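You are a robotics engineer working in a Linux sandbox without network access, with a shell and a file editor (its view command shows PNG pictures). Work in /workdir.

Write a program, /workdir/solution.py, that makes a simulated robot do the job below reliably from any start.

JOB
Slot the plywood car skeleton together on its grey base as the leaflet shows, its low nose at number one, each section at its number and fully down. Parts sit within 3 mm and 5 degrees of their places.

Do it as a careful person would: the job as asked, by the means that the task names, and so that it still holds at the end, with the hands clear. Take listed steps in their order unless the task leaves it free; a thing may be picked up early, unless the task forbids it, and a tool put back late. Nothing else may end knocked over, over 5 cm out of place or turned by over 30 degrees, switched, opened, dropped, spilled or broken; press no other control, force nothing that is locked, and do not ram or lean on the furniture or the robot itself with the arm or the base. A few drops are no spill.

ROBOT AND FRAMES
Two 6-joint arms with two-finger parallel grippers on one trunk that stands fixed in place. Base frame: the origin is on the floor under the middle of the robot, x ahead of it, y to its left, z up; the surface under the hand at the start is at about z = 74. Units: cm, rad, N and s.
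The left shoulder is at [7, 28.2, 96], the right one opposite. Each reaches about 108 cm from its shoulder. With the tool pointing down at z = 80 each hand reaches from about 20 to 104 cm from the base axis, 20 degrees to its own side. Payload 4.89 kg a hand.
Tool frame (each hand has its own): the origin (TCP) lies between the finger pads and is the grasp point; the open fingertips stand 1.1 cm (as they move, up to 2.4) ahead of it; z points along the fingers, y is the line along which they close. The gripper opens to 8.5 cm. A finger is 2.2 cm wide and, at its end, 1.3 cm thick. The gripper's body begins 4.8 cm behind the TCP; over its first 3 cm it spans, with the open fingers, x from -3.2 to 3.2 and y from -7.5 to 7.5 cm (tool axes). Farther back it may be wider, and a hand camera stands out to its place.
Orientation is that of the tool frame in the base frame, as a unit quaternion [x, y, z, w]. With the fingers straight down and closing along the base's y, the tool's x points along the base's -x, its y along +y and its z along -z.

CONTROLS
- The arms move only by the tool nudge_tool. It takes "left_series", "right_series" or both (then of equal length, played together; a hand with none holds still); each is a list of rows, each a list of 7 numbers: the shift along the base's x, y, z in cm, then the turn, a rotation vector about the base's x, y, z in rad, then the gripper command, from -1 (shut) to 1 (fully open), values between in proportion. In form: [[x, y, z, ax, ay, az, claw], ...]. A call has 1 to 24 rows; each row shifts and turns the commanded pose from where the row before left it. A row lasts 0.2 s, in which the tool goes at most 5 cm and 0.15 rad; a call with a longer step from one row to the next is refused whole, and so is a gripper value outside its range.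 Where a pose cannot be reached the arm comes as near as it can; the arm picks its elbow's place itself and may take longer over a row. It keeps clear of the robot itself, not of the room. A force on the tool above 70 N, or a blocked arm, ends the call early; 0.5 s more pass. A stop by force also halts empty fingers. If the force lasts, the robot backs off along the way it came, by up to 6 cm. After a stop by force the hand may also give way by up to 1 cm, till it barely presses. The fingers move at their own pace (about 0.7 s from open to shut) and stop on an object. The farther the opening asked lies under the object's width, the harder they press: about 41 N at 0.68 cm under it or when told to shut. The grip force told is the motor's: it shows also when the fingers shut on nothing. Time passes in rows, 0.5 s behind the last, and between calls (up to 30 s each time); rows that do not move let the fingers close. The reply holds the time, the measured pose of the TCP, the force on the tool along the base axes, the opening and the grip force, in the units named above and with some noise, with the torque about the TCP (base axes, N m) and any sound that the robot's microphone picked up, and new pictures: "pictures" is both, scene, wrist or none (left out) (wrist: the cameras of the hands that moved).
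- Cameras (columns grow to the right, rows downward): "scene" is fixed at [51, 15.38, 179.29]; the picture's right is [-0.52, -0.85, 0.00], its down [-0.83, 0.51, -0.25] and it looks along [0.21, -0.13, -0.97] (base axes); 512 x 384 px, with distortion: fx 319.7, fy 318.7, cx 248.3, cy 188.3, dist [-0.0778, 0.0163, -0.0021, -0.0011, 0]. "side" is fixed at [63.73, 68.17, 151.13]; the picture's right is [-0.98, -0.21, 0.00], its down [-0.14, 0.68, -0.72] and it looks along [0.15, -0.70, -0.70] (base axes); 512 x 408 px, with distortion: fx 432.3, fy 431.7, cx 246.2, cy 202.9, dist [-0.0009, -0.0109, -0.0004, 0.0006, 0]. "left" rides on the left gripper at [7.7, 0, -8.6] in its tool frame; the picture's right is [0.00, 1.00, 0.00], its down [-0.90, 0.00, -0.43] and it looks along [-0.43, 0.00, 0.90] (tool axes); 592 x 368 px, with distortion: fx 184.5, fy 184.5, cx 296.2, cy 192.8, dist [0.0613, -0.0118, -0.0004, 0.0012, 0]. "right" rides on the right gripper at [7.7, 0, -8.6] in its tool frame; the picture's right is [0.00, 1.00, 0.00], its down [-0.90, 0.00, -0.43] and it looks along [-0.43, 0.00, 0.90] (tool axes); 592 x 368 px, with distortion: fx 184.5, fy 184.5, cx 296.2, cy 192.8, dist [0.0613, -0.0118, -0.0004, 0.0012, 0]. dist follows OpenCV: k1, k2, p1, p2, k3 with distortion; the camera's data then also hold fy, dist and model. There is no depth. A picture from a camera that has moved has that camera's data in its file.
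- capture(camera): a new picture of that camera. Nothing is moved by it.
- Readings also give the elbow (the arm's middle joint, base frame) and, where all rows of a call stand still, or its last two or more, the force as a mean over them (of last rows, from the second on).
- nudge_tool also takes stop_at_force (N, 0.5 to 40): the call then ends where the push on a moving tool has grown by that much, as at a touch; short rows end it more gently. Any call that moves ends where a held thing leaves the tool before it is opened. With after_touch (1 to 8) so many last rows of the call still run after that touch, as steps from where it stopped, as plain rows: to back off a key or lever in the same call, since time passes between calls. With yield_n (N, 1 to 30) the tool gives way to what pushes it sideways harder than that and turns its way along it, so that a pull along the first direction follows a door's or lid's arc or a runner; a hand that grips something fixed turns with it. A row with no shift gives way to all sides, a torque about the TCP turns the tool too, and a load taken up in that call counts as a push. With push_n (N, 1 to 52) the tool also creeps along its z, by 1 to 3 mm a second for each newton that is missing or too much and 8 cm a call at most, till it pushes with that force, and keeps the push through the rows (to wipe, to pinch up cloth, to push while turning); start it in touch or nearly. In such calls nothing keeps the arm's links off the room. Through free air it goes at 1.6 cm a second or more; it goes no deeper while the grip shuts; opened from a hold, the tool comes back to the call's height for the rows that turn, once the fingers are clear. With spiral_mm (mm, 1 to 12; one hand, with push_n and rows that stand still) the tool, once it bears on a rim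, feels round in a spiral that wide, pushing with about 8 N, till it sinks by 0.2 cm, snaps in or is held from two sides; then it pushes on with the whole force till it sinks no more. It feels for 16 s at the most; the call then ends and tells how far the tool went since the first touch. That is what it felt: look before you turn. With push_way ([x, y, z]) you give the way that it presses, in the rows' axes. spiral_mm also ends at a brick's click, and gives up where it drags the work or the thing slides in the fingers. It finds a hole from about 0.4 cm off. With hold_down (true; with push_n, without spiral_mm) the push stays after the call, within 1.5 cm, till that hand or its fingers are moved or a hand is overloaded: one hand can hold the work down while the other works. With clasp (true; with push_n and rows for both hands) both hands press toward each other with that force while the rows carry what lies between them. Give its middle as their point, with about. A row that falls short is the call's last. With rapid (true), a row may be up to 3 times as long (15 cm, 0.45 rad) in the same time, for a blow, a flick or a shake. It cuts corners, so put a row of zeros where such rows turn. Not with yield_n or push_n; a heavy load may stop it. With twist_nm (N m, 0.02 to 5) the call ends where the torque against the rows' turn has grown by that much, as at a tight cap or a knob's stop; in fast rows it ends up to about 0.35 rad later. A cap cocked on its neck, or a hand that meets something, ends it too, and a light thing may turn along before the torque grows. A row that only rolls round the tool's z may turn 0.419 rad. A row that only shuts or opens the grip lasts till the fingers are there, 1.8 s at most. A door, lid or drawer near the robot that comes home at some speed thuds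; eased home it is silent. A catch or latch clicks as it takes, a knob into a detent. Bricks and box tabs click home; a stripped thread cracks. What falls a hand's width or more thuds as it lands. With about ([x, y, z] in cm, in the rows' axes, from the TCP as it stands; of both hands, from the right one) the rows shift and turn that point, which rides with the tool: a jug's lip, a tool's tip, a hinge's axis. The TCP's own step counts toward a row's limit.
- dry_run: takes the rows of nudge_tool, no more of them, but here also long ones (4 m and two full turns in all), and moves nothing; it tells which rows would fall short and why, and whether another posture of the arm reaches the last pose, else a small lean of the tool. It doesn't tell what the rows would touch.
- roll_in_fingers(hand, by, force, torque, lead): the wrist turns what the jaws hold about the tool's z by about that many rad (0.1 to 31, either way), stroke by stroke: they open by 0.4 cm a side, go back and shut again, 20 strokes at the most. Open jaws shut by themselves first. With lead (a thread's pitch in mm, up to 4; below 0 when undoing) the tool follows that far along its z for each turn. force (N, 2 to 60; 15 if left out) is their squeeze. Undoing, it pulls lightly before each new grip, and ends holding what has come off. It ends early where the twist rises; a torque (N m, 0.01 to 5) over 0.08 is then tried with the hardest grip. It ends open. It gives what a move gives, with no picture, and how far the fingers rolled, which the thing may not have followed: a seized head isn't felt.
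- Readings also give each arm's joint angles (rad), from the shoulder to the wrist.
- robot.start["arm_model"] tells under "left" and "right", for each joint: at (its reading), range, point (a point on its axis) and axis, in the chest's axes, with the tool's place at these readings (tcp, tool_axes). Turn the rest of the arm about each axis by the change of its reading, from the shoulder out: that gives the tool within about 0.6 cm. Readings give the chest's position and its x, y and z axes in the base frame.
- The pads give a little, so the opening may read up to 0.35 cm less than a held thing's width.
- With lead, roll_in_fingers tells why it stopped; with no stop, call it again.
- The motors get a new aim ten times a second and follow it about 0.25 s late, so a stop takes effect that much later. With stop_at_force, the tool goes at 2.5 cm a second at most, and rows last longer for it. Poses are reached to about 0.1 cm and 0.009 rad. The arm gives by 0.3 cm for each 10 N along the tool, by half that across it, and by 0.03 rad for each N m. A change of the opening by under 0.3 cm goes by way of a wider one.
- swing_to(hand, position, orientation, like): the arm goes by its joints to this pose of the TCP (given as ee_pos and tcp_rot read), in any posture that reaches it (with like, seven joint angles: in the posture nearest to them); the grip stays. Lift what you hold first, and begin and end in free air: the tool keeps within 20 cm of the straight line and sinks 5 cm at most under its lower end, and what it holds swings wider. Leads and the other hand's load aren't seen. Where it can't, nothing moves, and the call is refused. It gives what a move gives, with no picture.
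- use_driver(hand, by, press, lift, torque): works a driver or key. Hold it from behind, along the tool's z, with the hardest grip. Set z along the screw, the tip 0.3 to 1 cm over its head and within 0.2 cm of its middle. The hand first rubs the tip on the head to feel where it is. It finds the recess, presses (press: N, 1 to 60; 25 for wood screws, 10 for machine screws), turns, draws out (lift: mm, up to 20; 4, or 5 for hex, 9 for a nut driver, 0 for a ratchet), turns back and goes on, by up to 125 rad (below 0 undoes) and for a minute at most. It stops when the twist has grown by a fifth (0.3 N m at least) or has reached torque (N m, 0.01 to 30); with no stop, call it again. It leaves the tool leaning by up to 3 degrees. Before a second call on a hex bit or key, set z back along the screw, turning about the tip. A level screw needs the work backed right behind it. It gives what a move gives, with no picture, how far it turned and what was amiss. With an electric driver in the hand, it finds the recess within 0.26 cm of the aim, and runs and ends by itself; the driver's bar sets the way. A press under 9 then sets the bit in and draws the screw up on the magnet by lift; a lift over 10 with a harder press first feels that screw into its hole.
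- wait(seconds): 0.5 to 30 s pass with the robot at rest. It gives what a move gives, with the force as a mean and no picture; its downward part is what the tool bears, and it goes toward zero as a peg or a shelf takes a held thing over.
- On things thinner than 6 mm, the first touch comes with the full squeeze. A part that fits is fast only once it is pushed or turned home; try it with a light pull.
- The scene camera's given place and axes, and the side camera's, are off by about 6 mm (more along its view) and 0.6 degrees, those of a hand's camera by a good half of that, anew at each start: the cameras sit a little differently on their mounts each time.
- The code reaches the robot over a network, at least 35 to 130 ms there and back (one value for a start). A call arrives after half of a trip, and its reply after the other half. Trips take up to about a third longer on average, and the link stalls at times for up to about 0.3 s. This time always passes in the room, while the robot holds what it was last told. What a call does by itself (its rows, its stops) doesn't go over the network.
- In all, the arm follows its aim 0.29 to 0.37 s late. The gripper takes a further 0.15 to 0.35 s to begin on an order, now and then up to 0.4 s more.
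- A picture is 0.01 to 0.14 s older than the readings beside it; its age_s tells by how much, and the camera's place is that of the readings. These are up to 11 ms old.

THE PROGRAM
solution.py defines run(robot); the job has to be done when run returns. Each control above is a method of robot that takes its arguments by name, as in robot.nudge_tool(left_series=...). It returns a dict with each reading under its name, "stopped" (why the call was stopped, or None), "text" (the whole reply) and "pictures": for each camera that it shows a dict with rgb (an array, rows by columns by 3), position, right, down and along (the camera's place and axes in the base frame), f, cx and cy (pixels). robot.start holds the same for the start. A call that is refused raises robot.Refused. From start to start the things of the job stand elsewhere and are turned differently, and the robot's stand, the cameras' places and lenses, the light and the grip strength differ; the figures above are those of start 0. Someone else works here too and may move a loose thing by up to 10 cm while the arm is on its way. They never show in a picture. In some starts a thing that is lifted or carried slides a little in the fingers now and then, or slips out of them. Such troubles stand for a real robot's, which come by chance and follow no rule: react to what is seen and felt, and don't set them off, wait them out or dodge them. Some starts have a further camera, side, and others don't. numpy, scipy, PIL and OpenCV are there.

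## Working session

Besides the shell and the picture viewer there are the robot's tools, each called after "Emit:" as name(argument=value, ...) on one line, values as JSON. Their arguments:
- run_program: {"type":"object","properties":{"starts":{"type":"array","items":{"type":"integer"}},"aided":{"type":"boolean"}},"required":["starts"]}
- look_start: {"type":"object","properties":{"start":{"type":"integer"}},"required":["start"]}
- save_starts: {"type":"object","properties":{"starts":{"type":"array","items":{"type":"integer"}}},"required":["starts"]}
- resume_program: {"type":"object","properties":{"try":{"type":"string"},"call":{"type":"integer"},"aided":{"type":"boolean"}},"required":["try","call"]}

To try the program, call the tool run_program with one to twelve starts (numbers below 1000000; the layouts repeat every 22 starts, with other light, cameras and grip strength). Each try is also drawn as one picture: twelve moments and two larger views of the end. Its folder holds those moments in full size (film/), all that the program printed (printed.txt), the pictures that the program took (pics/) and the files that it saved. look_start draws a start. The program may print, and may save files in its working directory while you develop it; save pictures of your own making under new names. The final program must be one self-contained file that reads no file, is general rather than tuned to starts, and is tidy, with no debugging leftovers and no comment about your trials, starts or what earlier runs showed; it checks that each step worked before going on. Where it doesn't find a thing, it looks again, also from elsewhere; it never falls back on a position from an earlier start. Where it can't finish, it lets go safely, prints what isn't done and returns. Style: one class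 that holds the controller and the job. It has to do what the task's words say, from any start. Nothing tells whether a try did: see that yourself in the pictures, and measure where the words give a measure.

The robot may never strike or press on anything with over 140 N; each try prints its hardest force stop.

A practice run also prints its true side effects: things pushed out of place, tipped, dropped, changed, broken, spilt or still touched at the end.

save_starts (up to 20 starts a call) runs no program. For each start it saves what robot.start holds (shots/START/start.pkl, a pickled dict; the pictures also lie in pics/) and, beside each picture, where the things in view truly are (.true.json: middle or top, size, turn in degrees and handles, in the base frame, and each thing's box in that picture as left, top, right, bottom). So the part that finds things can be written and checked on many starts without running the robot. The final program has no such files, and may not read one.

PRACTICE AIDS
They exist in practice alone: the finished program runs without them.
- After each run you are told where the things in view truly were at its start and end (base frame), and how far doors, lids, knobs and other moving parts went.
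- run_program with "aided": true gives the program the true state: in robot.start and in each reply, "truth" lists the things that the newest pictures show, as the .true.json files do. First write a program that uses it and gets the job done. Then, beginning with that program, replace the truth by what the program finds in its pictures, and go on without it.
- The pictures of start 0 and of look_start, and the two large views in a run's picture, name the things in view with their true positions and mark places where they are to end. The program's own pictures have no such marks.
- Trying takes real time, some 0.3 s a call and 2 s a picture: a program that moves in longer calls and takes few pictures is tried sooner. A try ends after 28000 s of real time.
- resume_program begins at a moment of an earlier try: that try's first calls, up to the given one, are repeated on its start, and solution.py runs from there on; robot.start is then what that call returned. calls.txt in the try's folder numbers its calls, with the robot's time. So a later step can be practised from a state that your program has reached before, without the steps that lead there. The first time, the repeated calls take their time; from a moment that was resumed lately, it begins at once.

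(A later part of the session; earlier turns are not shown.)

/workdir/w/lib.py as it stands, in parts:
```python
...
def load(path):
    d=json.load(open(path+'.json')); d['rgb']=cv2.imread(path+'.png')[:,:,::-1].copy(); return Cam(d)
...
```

```bash
cd /workdir; df -h . | tail -1; mkdir -p src; cat > src/a_geo.py <<'E'
"""Slots the plywood car skeleton together on its grey base.

Poses are 4 x 4 matrices, lengths are in cm. The kit frame has its origin in the
middle of the grey plate's top, x away from the numbers, y toward number one.
A plate's frame is at the middle of its foot, x along it, y through it, z up.
A wheel's frame is at its centre, y along its axle.
"""
from itertools import product
from types import SimpleNamespace

import cv2
import numpy as np
from scipy.optimize import least_squares
from scipy.spatial.transform import Rotation

inv = np.linalg.inv
norm = np.linalg.norm


# ------------------------------------------------------------------ geometry

def shift(x=0.0, y=0.0, z=0.0):
    pose = np.eye(4)
    pose[:3, 3] = x, y, z
    return pose


def twist(rotvec):
    pose = np.eye(4)
    pose[:3, :3] = cv2.Rodrigues(np.asarray(rotvec, float))[0]
    return pose


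def turn(axis, degrees):
    return twist(np.radians(degrees) * np.eye(3)["xyz".index(axis)])


def rotvec(pose):
    return Rotation.from_matrix(pose[:3, :3]).as_rotvec()


def carry(pose, points):
    """The points of a frame, in the frame that the pose is given in."""
    return np.asarray(points, float) @ pose[:3, :3].T + pose[:3, 3]


def unit(vectors):
    return vectors / np.maximum(norm(vectors, axis=-1, keepdims=True), 1e-9)


def spun(pose, vector):
    """The pose turned about its own origin by a rotation vector in base axes."""
    result = twist(vector) @ pose
    result[:3, 3] = pose[:3, 3]
    return result


DOWN = turn("y", 180)
UP = np.array([0.0, 0.0, 1.0])
HANDS = ("left", "right")
OTHER = {"left": "right", "right": "left"}
SIDE = {"left": 1, "right": -1}


# ---------------------------------------------------------------- the robot

FULL_OPENING = 8.5
CAMERA_PLACE = np.array([7.7, 0.0, -8.6])
CAMERA_SLANT = 25.5


def arm_geometry(model, chest):
    """The few lengths that decide what an arm reaches."""
    points, axes = np.array(model["point"]), np.array(model["axis"])
    across = axes[1]
    forward = (points[6] - points[5]) @ axes[5]
    wrist = points[5] + forward * axes[5]
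    links = [points[3] - points[1], points[4] - points[3]]
    tool = np.array(model["tcp"]) - wrist
    return SimpleNamespace(
        shoulder=points[0] + chest, offset=(wrist - points[0]) @ across,
        length=sum(norm(link - (link @ across) * across) for link in links),
        wrist=abs(forward), tool=norm(tool), roll=model["range"][6][1],
        branch=np.sign(forward * np.cross(across, tool) @ axes[5]))


def posture(arm, pose):
    """How much reach is to spare at a pose (below 0: none), and the last joint's turn."""
    ahead = pose[:3, 2]
    wrist = pose[:3, 3] - arm.tool * ahead - arm.shoulder
    radius = max(np.hypot(wrist[0], wrist[1]), 30.0)
    heading = np.arctan2(wrist[1], wrist[0]) - np.arcsin(arm.offset / radius)
    nx, ny = -np.sin(heading), np.cos(heading)
    link = arm.branch * np.array([ny * ahead[2], -nx * ahead[2], nx * ahead[1] - ny * ahead[0]])
    bend = norm(link)
    link /= max(bend, 1e-9)
    roll = np.arctan2(link @ pose[:3, 1], -link @ pose[:3, 0])
    span = norm(wrist - arm.offset * np.array([nx, ny, 0.0]) - arm.wrist * link)
    spare = min(arm.length - span, span - 25.0, 40 * (bend - 0.3), 40 * (arm.roll - 0.12 - abs(roll)))
    return spare, roll


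def split_turn(pose):
    """A tool pose as a lean (rotation vector) after a turn about the vertical."""
    axis = np.cross(-UP, pose[:3, 2])
    lean = unit(axis) * np.arctan2(norm(axis), -pose[2, 2])
    upright = twist(-lean) @ pose
    return lean, np.arctan2(-upright[1, 0], -upright[0, 0])


def between(arm, start, end, step=3.0, angle=0.1):
    """Poses along a straight line, turning the way round that the last joint allows."""
    (lean0, yaw0), (lean1, yaw1) = split_turn(start), split_turn(end)
    roll = posture(arm, start)[1] - posture(arm, end)[1]
    yaw = roll + (yaw1 - yaw0 - roll + np.pi) % (2 * np.pi) - np.pi
    way = end[:3, 3] - start[:3, 3]
    count = int(max(norm(way) / step, (abs(yaw) + norm(lean1 - lean0)) / angle)) + 1
    return [shift(*(start[:3, 3] + t * way)) @ twist(lean0 + t * (lean1 - lean0))
            @ twist((yaw0 + t * yaw) * UP) @ DOWN for t in np.arange(1, count + 1) / count]


def fingertips(opening):
    """How far the fingertips stand ahead of the TCP."""
    return np.sqrt(5.72 ** 2 - (opening / 2 - 0.55) ** 2) - 3.3


def tool_pose(camera, yaw, pitch):
    """The tool pose that puts the hand's camera at a place, the fingers raised by pitch."""
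    return shift(*camera) @ turn("z", yaw) @ turn("y", -pitch) @ DOWN @ shift(*-CAMERA_PLACE)
E
cat > src/collect.py <<'E'
import json
class C:
    def __init__(s,robot):
        s.robot=robot; s.last=robot.start; s.op={h:8.5 for h in HANDS}; s.meta=[]
        s.arms={h:arm_geometry(robot.start['arm_model'][h],np.array(robot.start['chest position'])) for h in HANDS}
    def pose(s,h):
        T=shift(*s.last[h+'_ee_pos']); T[:3,:3]=Rotation.from_quat(s.last[h+'_tcp_rot']).as_matrix(); return T
    def move(s,h,T,hold=1):
        P=[s.pose(h)]+between(s.arms[h],s.pose(h),T,4.5,0.14)
        sp=min(posture(s.arms[h],p)[0] for p in P)
        if sp<0: print('skip',h,T[:3,3],sp); return False
        g=s.op[h]/4.25-1
        rows=[[*map(float,b[:3,3]-a[:3,3]),*map(float,rotvec(b@inv(a))),g] for a,b in zip(P,P[1:])]+[[0]*6+[g]]*hold
        for k in range(0,len(rows),24):
            s.last=s.robot.nudge_tool(**{h+'_series':rows[k:k+24]})
            ex=[l for l in s.last['text'].split('\n') if not l.startswith(('left_','right_','chest','time')) and 'joints allow' not in l and not l.startswith('truth')]
            if ex: print(h,T[:3,3],[e[:200] for e in ex])
        return True
    def snap(s,cam,label):
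        s.robot.capture(camera=cam)
        s.meta.append(dict(cam=cam,label=label,hands={h:[s.pose(h).tolist(),s.last[h+'_opening']] for h in HANDS}))
def run(robot):
    c=C(robot)
    tr=robot.start['truth']
    B=[t for t in tr if t['name'].startswith('grey')][0]['centre']; K=shift(B[0],B[1],76)
    park={h:shift(48,52*SIDE[h],108)@DOWN for h in HANDS}
    for h in HANDS: c.move(h,park[h])
    c.snap('scene','park')
    if 'side' in robot.start['pictures']: c.snap('side','park')
    for h in HANDS:
        s=SIDE[h]
        for cam,yaw,pitch in [((-2,26*s,22),-90*s,40),((-3,11*s,24),-90*s,0),((-8,6*s,22),0,0),((-4,-5*s,23),90*s,0),((-22,0,18),0,40),((-4,0,21),0,40)]:
            if c.move(h,K@tool_pose((cam),yaw,pitch)): c.snap(h,'cal')
        if h=='left':
            for cam,yaw,pitch in [((-6,29,26),0,10),((7,42,22),-90,15)]:
                if c.move(h,K@tool_pose((cam),yaw,pitch)): c.snap(h,'rack')
            c.move(h,park[h])
    h='right'
    for cam,yaw,pitch in [((-8,-28,30),0,5),((6,-26,28),0,20),((8,-48,28),90,20)]:
        if c.move(h,K@tool_pose((cam),yaw,pitch)): c.snap(h,'survey')
    for t in tr:
        if 'wheel' not in t['name']: continue
        p=np.array(t['centre']); y=(t['yaw']+90+90)%180-90
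        z=84 if p[1]<B[1]-25 else 91
        opts=[shift(p[0],p[1],z)@turn('z',y)@DOWN]
        d=unit((p-c.arms[h].shoulder)*[1,1,0])
        for lean in (0,10,20,30,40):
            T=spun(opts[0],np.cross(d,UP)*np.radians(lean))
            if posture(c.arms[h],shift(0,0,95-z)@T)[0]>0.5:
                c.move(h,shift(0,0,95-z)@T); c.move(h,T); c.snap(h,'wheel'); c.move(h,shift(0,0,95-z)@T); break
    json.dump(dict(meta=c.meta,truth=tr),open('meta.json','w'))
E
cat src/a_geo.py src/collect.py > solution.py; python3 - <<'E'
exec(open('/workdir/src/a_geo.py').read())
import pickle
d=pickle.load(open('/workdir/shots/0/start.pkl','rb'))
arms={h:arm_geometry(d['arm_model'][h],np.array(d['chest position'])) for h in HANDS}
print(arms)
for yaw in (0,60,-90,170): print(yaw,posture(arms['left'],shift(70,10,90)@turn('z',yaw)@DOWN))
P=between(arms['left'],shift(70,10,90)@turn('z',-120)@turn('y',-30)@DOWN,shift(70,10,90)@turn('z',120)@DOWN,3,0.6)
print([np.round(np.degrees(split_turn(p)[1])) for p in P], [np.round(posture(arms['left'],p)[1],2) for p in P])
E
```

```text
/dev/vda        252G  1.6G   80G   2% /
{'left': namespace(shoulder=array([ 6.  , 42.  , 95.99]), offset=np.float64(-13.397580000000001), length=np.float64(81.70032380176781), wrist=np.float64(9.997914999999999), tool=np.float64(24.200002447778), roll=3.05433, branch=np.float64(-1.0)), 'right': namespace(shoulder=array([  6.  , -42.  ,  95.99]), offset=np.float64(13.398485), length=np.float64(81.69564205978702), wrist=np.float64(9.999813), tool=np.float64(24.20800692143325), roll=3.05433, branch=np.float64(-1.0))}
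0 (np.float64(18.719485848256213), np.float64(-0.2752990943214257))
60 (np.float64(18.719485848256213), np.float64(-1.3224966455180234))
-90 (np.float64(18.719485848256213), np.float64(1.2954972324734708))
170 (np.float64(-4.259859378712019), np.float64(3.0408264844678006))
[np.float64(-90.0), np.float64(-60.0), np.float64(-30.0), np.float64(0.0), np.float64(30.0), np.float64(60.0), np.float64(90.0), np.float64(120.0)] [np.float64(1.48), np.float64(0.92), np.float64(0.37), np.float64(-0.18), np.float64(-0.73), np.float64(-1.28), np.float64(-1.82), np.float64(-2.37)]
```

```bash
cd /workdir && ls && cat src/a_geo.py && cat src/collect.py
```

```text
pics
runs
shots
solution.py
src
start0
w
"""Slots the plywood car skeleton together on its grey base.

Poses are 4 x 4 matrices, lengths are in cm. The kit frame has its origin in the
middle of the grey plate's top, x away from the numbers, y toward number one.
A plate's frame is at the middle of its foot, x along it, y through it, z up.
A wheel's frame is at its centre, y along its axle.
"""
from itertools import product
from types import SimpleNamespace

import cv2
import numpy as np
from scipy.optimize import least_squares
from scipy.spatial.transform import Rotation

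inv = np.linalg.inv
norm = np.linalg.norm


# ------------------------------------------------------------------ geometry

def shift(x=0.0, y=0.0, z=0.0):
    pose = np.eye(4)
    pose[:3, 3] = x, y, z
    return pose


def twist(rotvec):
    pose = np.eye(4)
    pose[:3, :3] = cv2.Rodrigues(np.asarray(rotvec, float))[0]
    return pose


def turn(axis, degrees):
    return twist(np.radians(degrees) * np.eye(3)["xyz".index(axis)])


def rotvec(pose):
    return Rotation.from_matrix(pose[:3, :3]).as_rotvec()


def carry(pose, points):
    """The points of a frame, in the frame that the pose is given in."""
    return np.asarray(points, float) @ pose[:3, :3].T + pose[:3, 3]


def unit(vectors):
    return vectors / np.maximum(norm(vectors, axis=-1, keepdims=True), 1e-9)


def spun(pose, vector):
    """The pose turned about its own origin by a rotation vector in base axes."""
    result = twist(vector) @ pose
    result[:3, 3] = pose[:3, 3]
    return result


DOWN = turn("y", 180)
UP = np.array([0.0, 0.0, 1.0])
HANDS = ("left", "right")
OTHER = {"left": "right", "right": "left"}
SIDE = {"left": 1, "right": -1}


# ---------------------------------------------------------------- the robot

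FULL_OPENING = 8.5
CAMERA_PLACE = np.array([7.7, 0.0, -8.6])
CAMERA_SLANT = 25.5


def arm_geometry(model, chest):
    """The few lengths that decide what an arm reaches."""
    points, axes = np.array(model["point"]), np.array(model["axis"])
    across = axes[1]
    forward = (points[6] - points[5]) @ axes[5]
    wrist = points[5] + forward * axes[5]
    links = [points[3] - points[1], points[4] - points[3]]
    tool = np.array(model["tcp"]) - wrist
    return SimpleNamespace(
        shoulder=points[0] + chest, offset=(wrist - points[0]) @ across,
        length=sum(norm(link - (link @ across) * across) for link in links),
        wrist=abs(forward), tool=norm(tool), roll=model["range"][6][1],
        branch=np.sign(forward * np.cross(across, tool) @ axes[5]))


def posture(arm, pose):
    """How much reach is to spare at a pose (below 0: none), and the last joint's turn."""
    ahead = pose[:3, 2]
    wrist = pose[:3, 3] - arm.tool * ahead - arm.shoulder
    radius = max(np.hypot(wrist[0], wrist[1]), 30.0)
    heading = np.arctan2(wrist[1], wrist[0]) - np.arcsin(arm.offset / radius)
    nx, ny = -np.sin(heading), np.cos(heading)
    link = arm.branch * np.array([ny * ahead[2], -nx * ahead[2], nx * ahead[1] - ny * ahead[0]])
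    bend = norm(link)
    link /= max(bend, 1e-9)
    roll = np.arctan2(link @ pose[:3, 1], -link @ pose[:3, 0])
    span = norm(wrist - arm.offset * np.array([nx, ny, 0.0]) - arm.wrist * link)
    spare = min(arm.length - span, span - 25.0, 40 * (bend - 0.3), 40 * (arm.roll - 0.12 - abs(roll)))
    return spare, roll


def split_turn(pose):
    """A tool pose as a lean (rotation vector) after a turn about the vertical."""
    axis = np.cross(-UP, pose[:3, 2])
    lean = unit(axis) * np.arctan2(norm(axis), -pose[2, 2])
    upright = twist(-lean) @ pose
    return lean, np.arctan2(-upright[1, 0], -upright[0, 0])


def between(arm, start, end, step=3.0, angle=0.1):
    """Poses along a straight line, turning the way round that the last joint allows."""
    (lean0, yaw0), (lean1, yaw1) = split_turn(start), split_turn(end)
    roll = posture(arm, start)[1] - posture(arm, end)[1]
    yaw = roll + (yaw1 - yaw0 - roll + np.pi) % (2 * np.pi) - np.pi
    way = end[:3, 3] - start[:3, 3]
    count = int(max(norm(way) / step, (abs(yaw) + norm(lean1 - lean0)) / angle)) + 1
    return [shift(*(start[:3, 3] + t * way)) @ twist(lean0 + t * (lean1 - lean0))
            @ twist((yaw0 + t * yaw) * UP) @ DOWN for t in np.arange(1, count + 1) / count]


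def fingertips(opening):
    """How far the fingertips stand ahead of the TCP."""
    return np.sqrt(5.72 ** 2 - (opening / 2 - 0.55) ** 2) - 3.3


def tool_pose(camera, yaw, pitch):
    """The tool pose that puts the hand's camera at a place, the fingers raised by pitch."""
    return shift(*camera) @ turn("z", yaw) @ turn("y", -pitch) @ DOWN @ shift(*-CAMERA_PLACE)
import json
class C:
    def __init__(s,robot):
        s.robot=robot; s.last=robot.start; s.op={h:8.5 for h in HANDS}; s.meta=[]
        s.arms={h:arm_geometry(robot.start['arm_model'][h],np.array(robot.start['chest position'])) for h in HANDS}
    def pose(s,h):
        T=shift(*s.last[h+'_ee_pos']); T[:3,:3]=Rotation.from_quat(s.last[h+'_tcp_rot']).as_matrix(); return T
    def move(s,h,T,hold=1):
        P=[s.pose(h)]+between(s.arms[h],s.pose(h),T,4.5,0.14)
        sp=min(posture(s.arms[h],p)[0] for p in P)
        if sp<0: print('skip',h,T[:3,3],sp); return False
        g=s.op[h]/4.25-1
        rows=[[*map(float,b[:3,3]-a[:3,3]),*map(float,rotvec(b@inv(a))),g] for a,b in zip(P,P[1:])]+[[0]*6+[g]]*hold
        for k in range(0,len(rows),24):
            s.last=s.robot.nudge_tool(**{h+'_series':rows[k:k+24]})
            ex=[l for l in s.last['text'].split('\n') if not l.startswith(('left_','right_','chest','time')) and 'joints allow' not in l and not l.startswith('truth')]
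            if ex: print(h,T[:3,3],[e[:200] for e in ex])
        return True
    def snap(s,cam,label):
        s.robot.capture(camera=cam)
        s.meta.append(dict(cam=cam,label=label,hands={h:[s.pose(h).tolist(),s.last[h+'_opening']] for h in HANDS}))
def run(robot):
    c=C(robot)
    tr=robot.start['truth']
    B=[t for t in tr if t['name'].startswith('grey')][0]['centre']; K=shift(B[0],B[1],76)
    park={h:shift(48,52*SIDE[h],108)@DOWN for h in HANDS}
    for h in HANDS: c.move(h,park[h])
    c.snap('scene','park')
    if 'side' in robot.start['pictures']: c.snap('side','park')
    for h in HANDS:
        s=SIDE[h]
        for cam,yaw,pitch in [((-2,26*s,22),-90*s,40),((-3,11*s,24),-90*s,0),((-8,6*s,22),0,0),((-4,-5*s,23),90*s,0),((-22,0,18),0,40),((-4,0,21),0,40)]:
            if c.move(h,K@tool_pose((cam),yaw,pitch)): c.snap(h,'cal')
        if h=='left':
            for cam,yaw,pitch in [((-6,29,26),0,10),((7,42,22),-90,15)]:
                if c.move(h,K@tool_pose((cam),yaw,pitch)): c.snap(h,'rack')
            c.move(h,park[h])
    h='right'
    for cam,yaw,pitch in [((-8,-28,30),0,5),((6,-26,28),0,20),((8,-48,28),90,20)]:
        if c.move(h,K@tool_pose((cam),yaw,pitch)): c.snap(h,'survey')
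    for t in tr:
        if 'wheel' not in t['name']: continue
        p=np.array(t['centre']); y=(t['yaw']+90+90)%180-90
        z=84 if p[1]<B[1]-25 else 91
        opts=[shift(p[0],p[1],z)@turn('z',y)@DOWN]
        d=unit((p-c.arms[h].shoulder)*[1,1,0])
        for lean in (0,10,20,30,40):
            T=spun(opts[0],np.cross(d,UP)*np.radians(lean))
            if posture(c.arms[h],shift(0,0,95-z)@T)[0]>0.5:
                c.move(h,shift(0,0,95-z)@T); c.move(h,T); c.snap(h,'wheel'); c.move(h,shift(0,0,95-z)@T); break
    json.dump(dict(meta=c.meta,truth=tr),open('meta.json','w'))
```

```bash
cd /workdir && cat w/lib.py && cat w/ba1.py && ls runs shots && cat shots/0/pics/000_scene.true.json | head -100
```

```text
import numpy as np, cv2, json, pickle
from scipy.spatial.transform import Rotation as Rot
class Cam:
    def __init__(s,d):
        s.p=np.array(d['position'],float)
        s.R=np.array([d['right'],d['down'],d['along']],float)
        u,_,vt=np.linalg.svd(s.R); s.R=u@vt
        s.K=np.array([[d['f'],0,d['cx']],[0,d.get('fy',d['f']),d['cy']],[0,0,1.]])
        s.d=np.array(d.get('dist',[0]*5),float)
        s.rgb=d.get('rgb')
    def proj(s,P):
        P=np.asarray(P,float); sh=P.shape[:-1]
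        q=(P.reshape(-1,3)-s.p)@s.R.T
        x=q[:,0]/q[:,2]; y=q[:,1]/q[:,2]; r2=x*x+y*y
        k1,k2,p1,p2,k3=s.d
        g=1+r2*(k1+r2*(k2+r2*k3))
        xd=x*g+2*p1*x*y+p2*(r2+2*x*x); yd=y*g+p1*(r2+2*y*y)+2*p2*x*y
        return np.stack([s.K[0,0]*xd+s.K[0,2],s.K[1,1]*yd+s.K[1,2]],-1).reshape(sh+(2,))
    def ray(s,uv):
        uv=np.asarray(uv,float).reshape(-1,1,2)
        n=cv2.undistortPointsIter(uv,s.K,s.d,None,None,(3,40,1e-9)).reshape(-1,2)
        d=np.c_[n,np.ones(len(n))]@s.R
        return d/np.linalg.norm(d,axis=1,keepdims=True)
    def hit(s,uv,val,ax=2):
        d=s.ray(uv); return s.p+d*((val-s.p[ax])/d[:,ax])[:,None]
def load(path):
    d=json.load(open(path+'.json')); d['rgb']=cv2.imread(path+'.png')[:,:,::-1].copy(); return Cam(d)
def tri(obs):
    A=np.zeros((3,3));b=np.zeros(3)
    for c,uv in obs:
        d=c.ray(uv)[0]; M=np.eye(3)-np.outer(d,d); A+=M; b+=M@c.p
    return np.linalg.solve(A,b)
def rect(c,o,ex,ey,w,h,ppc):
    """picture of the plane o+u*ex+v*ey, u in 0..w, v in 0..h"""
    u,v=np.meshgrid((np.arange(int(w*ppc))+.5)/ppc,(np.arange(int(h*ppc))+.5)/ppc)
    P=np.array(o,float)+u[...,None]*np.array(ex,float)+v[...,None]*np.array(ey,float)
    m=c.proj(P).astype(np.float32)
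    q=(P-c.p)@c.R.T
    bad=(q[...,2]<=0)|((q[...,0]**2+q[...,1]**2)>4.2*q[...,2]**2)
    m[bad]=-10
    return cv2.remap(c.rgb,m[...,0],m[...,1],cv2.INTER_CUBIC)
def save(name,rgb): cv2.imwrite(name,np.ascontiguousarray(rgb[:,:,::-1]))
import copy,glob
def corrected(c,x):
    k=copy.copy(c)
    k.p=c.p+c.R.T@x[:3]; k.R=Rot.from_rotvec(x[3:6]).as_matrix()@c.R
    return k
def views(run,he=None):
    out=[]
    for f in sorted(glob.glob(run+'/[0-9]*.pkl')):
        d,r=pickle.load(open(f,'rb')); h=f.split('_')[-1][:-4]
        c=Cam(d)
        if he and h in he: c=corrected(c,he[h])
        c.r=r; c.h=h; out.append(c)
    return out
def grid(c,o,ex,ey,w,h,ppc,labs=(0,0,1,1),gain=1.0,step=1):
    im=np.clip(rect(c,o,ex,ey,w,h,ppc)*float(gain),0,255).astype(np.uint8)
    for u in np.arange(np.ceil(min(labs[0],labs[0]+w*labs[2])),max(labs[0],labs[0]+w*labs[2]),step):
        px=int(round((u-labs[0])/labs[2]*ppc-.5))
        for v in np.arange(np.ceil(min(labs[1],labs[1]+h*labs[3])),max(labs[1],labs[1]+h*labs[3]),step):
            py=int(round((v-labs[1])/labs[3]*ppc-.5)); cv2.circle(im,(px,py),1,(0,255,255),-1)
            if px<ppc*step: cv2.putText(im,f'{v:g}',(2,py+4),0,.4,(255,255,0),1)
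        cv2.putText(im,f'{u:g}',(px-6,12),0,.4,(255,255,0),1)
    return im
import sys,glob; sys.path.insert(0,'/workdir/w')
from lib import *
from scipy.optimize import least_squares
from scipy.ndimage import map_coordinates, gaussian_filter
run=sys.argv[1]
views=[]
for f in sorted(glob.glob(run+'/*.pkl')):
    d,r=pickle.load(open(f,'rb')); h=f.split('_')[-1][:-4]
    if h in('left','right'): views.append((h,Cam(d),r))
def corrected(c,x):
    import copy; k=copy.copy(c)
    k.p=c.p+c.R.T@x[:3]; k.R=Rot.from_rotvec(x[3:6]).as_matrix()@c.R
    return k
def disc(c,P,rad=0.95):
    # fit the disc's rim in the plane
    img=c.rgb.astype(np.float32)
    cen=np.array(P,float)
    for it,w in enumerate((0.7,0.4,0.3)):
        a=np.linspace(0,2*np.pi,40,endpoint=False); t=np.linspace(-w,w,41)
        dirs=np.stack([np.cos(a),np.sin(a),0*a],1)
        Q=cen+dirs[:,None,:]*(rad+t)[None,:,None]
        uv=c.proj(Q).astype(np.float32)
        if uv[...,0].min()<2 or uv[...,0].max()>589 or uv[...,1].min()<4 or uv[...,1].max()>365: return None
        S=cv2.remap(img,uv[...,0],uv[...,1],cv2.INTER_CUBIC)
        ch=np.stack([S[...,0]-S[...,1],S[...,2]-S[...,1]],-1)
        g=np.linalg.norm(np.gradient(ch,axis=1),axis=2)
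        k=g.argmax(1); 
        wgt=np.clip(g-0.5*g.max(1,keepdims=True),0,None)*(np.abs(np.arange(41)[None]-k[:,None])<8)
        r=(wgt*t).sum(1)/(wgt.sum(1)+1e-9)
        A=np.c_[dirs[:,:2],np.ones(40)]; W=np.ones(40)
        for _ in range(6):
            s=np.linalg.lstsq(A*W[:,None],r*W,rcond=None)[0]; e=r-A@s; W=1/np.sqrt(1+(e/0.04)**2)
        cen[:2]+=s[:2]
    if np.median(np.abs(e))>0.03 or abs(s[2])>0.1 or np.median(g.max(1))<1: return None
    return c.proj(cen),rad+s[2]
D=np.array([(64.1,0.5+12.9-4.3*i,75.6) for i in range(6)])
x={'left':np.zeros(6),'right':np.zeros(6)}
for rnd in range(2):
    obs=[]
    for vi,(h,c,r) in enumerate(views):
        k=corrected(c,x[h])
        for i in range(6):
            o=disc(k,D[i])
            if o is not None: obs.append((vi,i,o[0],o[1]))
    def res(p):
        xs={'left':p[:6],'right':p[6:12]}; P=p[12:].reshape(-1,3)
        ks=[corrected(c,xs[h]) for h,c,r in views]
        return np.concatenate([ks[vi].proj(P[i])-uv for vi,i,uv,_ in obs])
    s=least_squares(res,np.r_[x['left'],x['right'],D.ravel()],loss='soft_l1',f_scale=0.3)
    x={'left':s.x[:6],'right':s.x[6:12]}; D=s.x[12:].reshape(-1,3)
    e=s.fun.reshape(-1,2)
    print(len(obs),'rms',np.sqrt((e**2).mean()),np.median([o[3] for o in obs]))
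np.set_printoptions(precision=3,suppress=True)
print(x);print(D)
for vi in range(len(views)):
    m=[j for j,o in enumerate(obs) if o[0]==vi]
    if m: print(vi,views[vi][0],len(m),e[m].mean(0),e[m].std(0))
pickle.dump(x,open('/workdir/w/he0.pkl','wb'))
runs:
002_start1
003_start0
004_start0
005_start0
006_start0

shots:
0
1
10
11
12
13
14
15
16
17
18
19
2
3
4
5
6
7
8
9
{"time_s": 0.0, "things": [{"name": "wooden wheel disc", "centre": [65.5, -23.4, 77.5], "size": [5.4, 1.4, 5.4], "yaw": -131.0, "tilt": 12, "foot_top_z": [74.3, 80.7], "box": [313, 166, 330, 175]}, {"name": "wooden wheel disc", "centre": [75.5, -35.8, 74.7], "size": [5.4, 1.4, 5.4], "yaw": 178.0, "tilt": 90, "foot_top_z": [74.0, 75.4], "box": [324, 126, 340, 141]}, {"name": "wooden wheel disc", "centre": [93.9, -26.0, 77.5], "size": [5.4, 1.4, 5.4], "yaw": 57.0, "tilt": 13, "foot_top_z": [74.3, 80.7], "box": [274, 97, 290, 108]}, {"name": "wooden wheel disc", "centre": [91.1, -35.2, 76.7], "size": [5.4, 1.4, 5.4], "yaw": 86.0, "tilt": 0, "foot_top_z": [74.0, 79.4], "box": [299, 92, 314, 104]}, {"name": "plywood side profile", "centre": [87.1, 0.5, 80.7], "size": [34.0, 0.4, 11.8], "yaw": -90.0, "tilt": 0, "foot_top_z": [74.8, 86.6], "box": [183, 125, 271, 182]}, {"name": "plywood side profile", "centre": [92.6, 0.5, 80.7], "size": [34.0, 0.4, 11.8], "yaw": -90.0, "tilt": 0, "foot_top_z": [74.8, 86.6], "box": [175, 112, 262, 169]}, {"name": "plywood section", "centre": [69.7, 29.5, 77.6], "size": [13.4, 0.4, 5.6], "yaw": -90.0, "tilt": 0, "foot_top_z": [74.8, 80.4], "box": [157, 231, 195, 254]}, {"name": "plywood section", "centre": [79.1, 29.5, 78.1], "size": [14.2, 0.4, 6.6], "yaw": -90.0, "tilt": 0, "foot_top_z": [74.8, 81.4], "box": [141, 205, 182, 229]}, {"name": "plywood section", "centre": [93.2, 29.5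, 79.4], "size": [14.4, 0.4, 9.3], "yaw": -90.0, "tilt": 0, "foot_top_z": [74.8, 84.1], "box": [121, 169, 164, 195]}, {"name": "plywood section", "centre": [83.8, 29.5, 80.1], "size": [14.6, 0.4, 10.6], "yaw": -90.0, "tilt": 0, "foot_top_z": [74.8, 85.4], "box": [134, 192, 177, 219]}, {"name": "plywood section", "centre": [88.5, 29.5, 79.9], "size": [14.4, 0.4, 10.3], "yaw": -90.0, "tilt": 0, "foot_top_z": [74.8, 85.1], "box": [128, 180, 170, 206]}, {"name": "plywood section", "centre": [74.4, 29.5, 79.5], "size": [14.2, 0.4, 9.5], "yaw": -90.0, "tilt": 0, "foot_top_z": [74.8, 84.3], "box": [148, 217, 189, 242]}, {"name": "plywood section", "centre": [65.0, 29.5, 78.7], "size": [13.6, 0.4, 7.8], "yaw": -90.0, "tilt": 0, "foot_top_z": [74.8, 82.6], "box": [163, 243, 203, 268]}, {"name": "grey skeleton base", "centre": [72.0, 0.5, 76.7], "size": [36.4, 18.2, 3.8], "yaw": -90.0, "tilt": 0, "foot_top_z": [74.8, 78.6], "box": [191, 144, 310, 244]}, {"name": "skeleton project board", "centre": [79.1, 4.0, 75.7], "size": [69.0, 34.5, 3.4], "yaw": -90.0, "tilt": 0, "foot_top_z": [74.0, 77.4], "box": [119, 97, 337, 279]}]}
```

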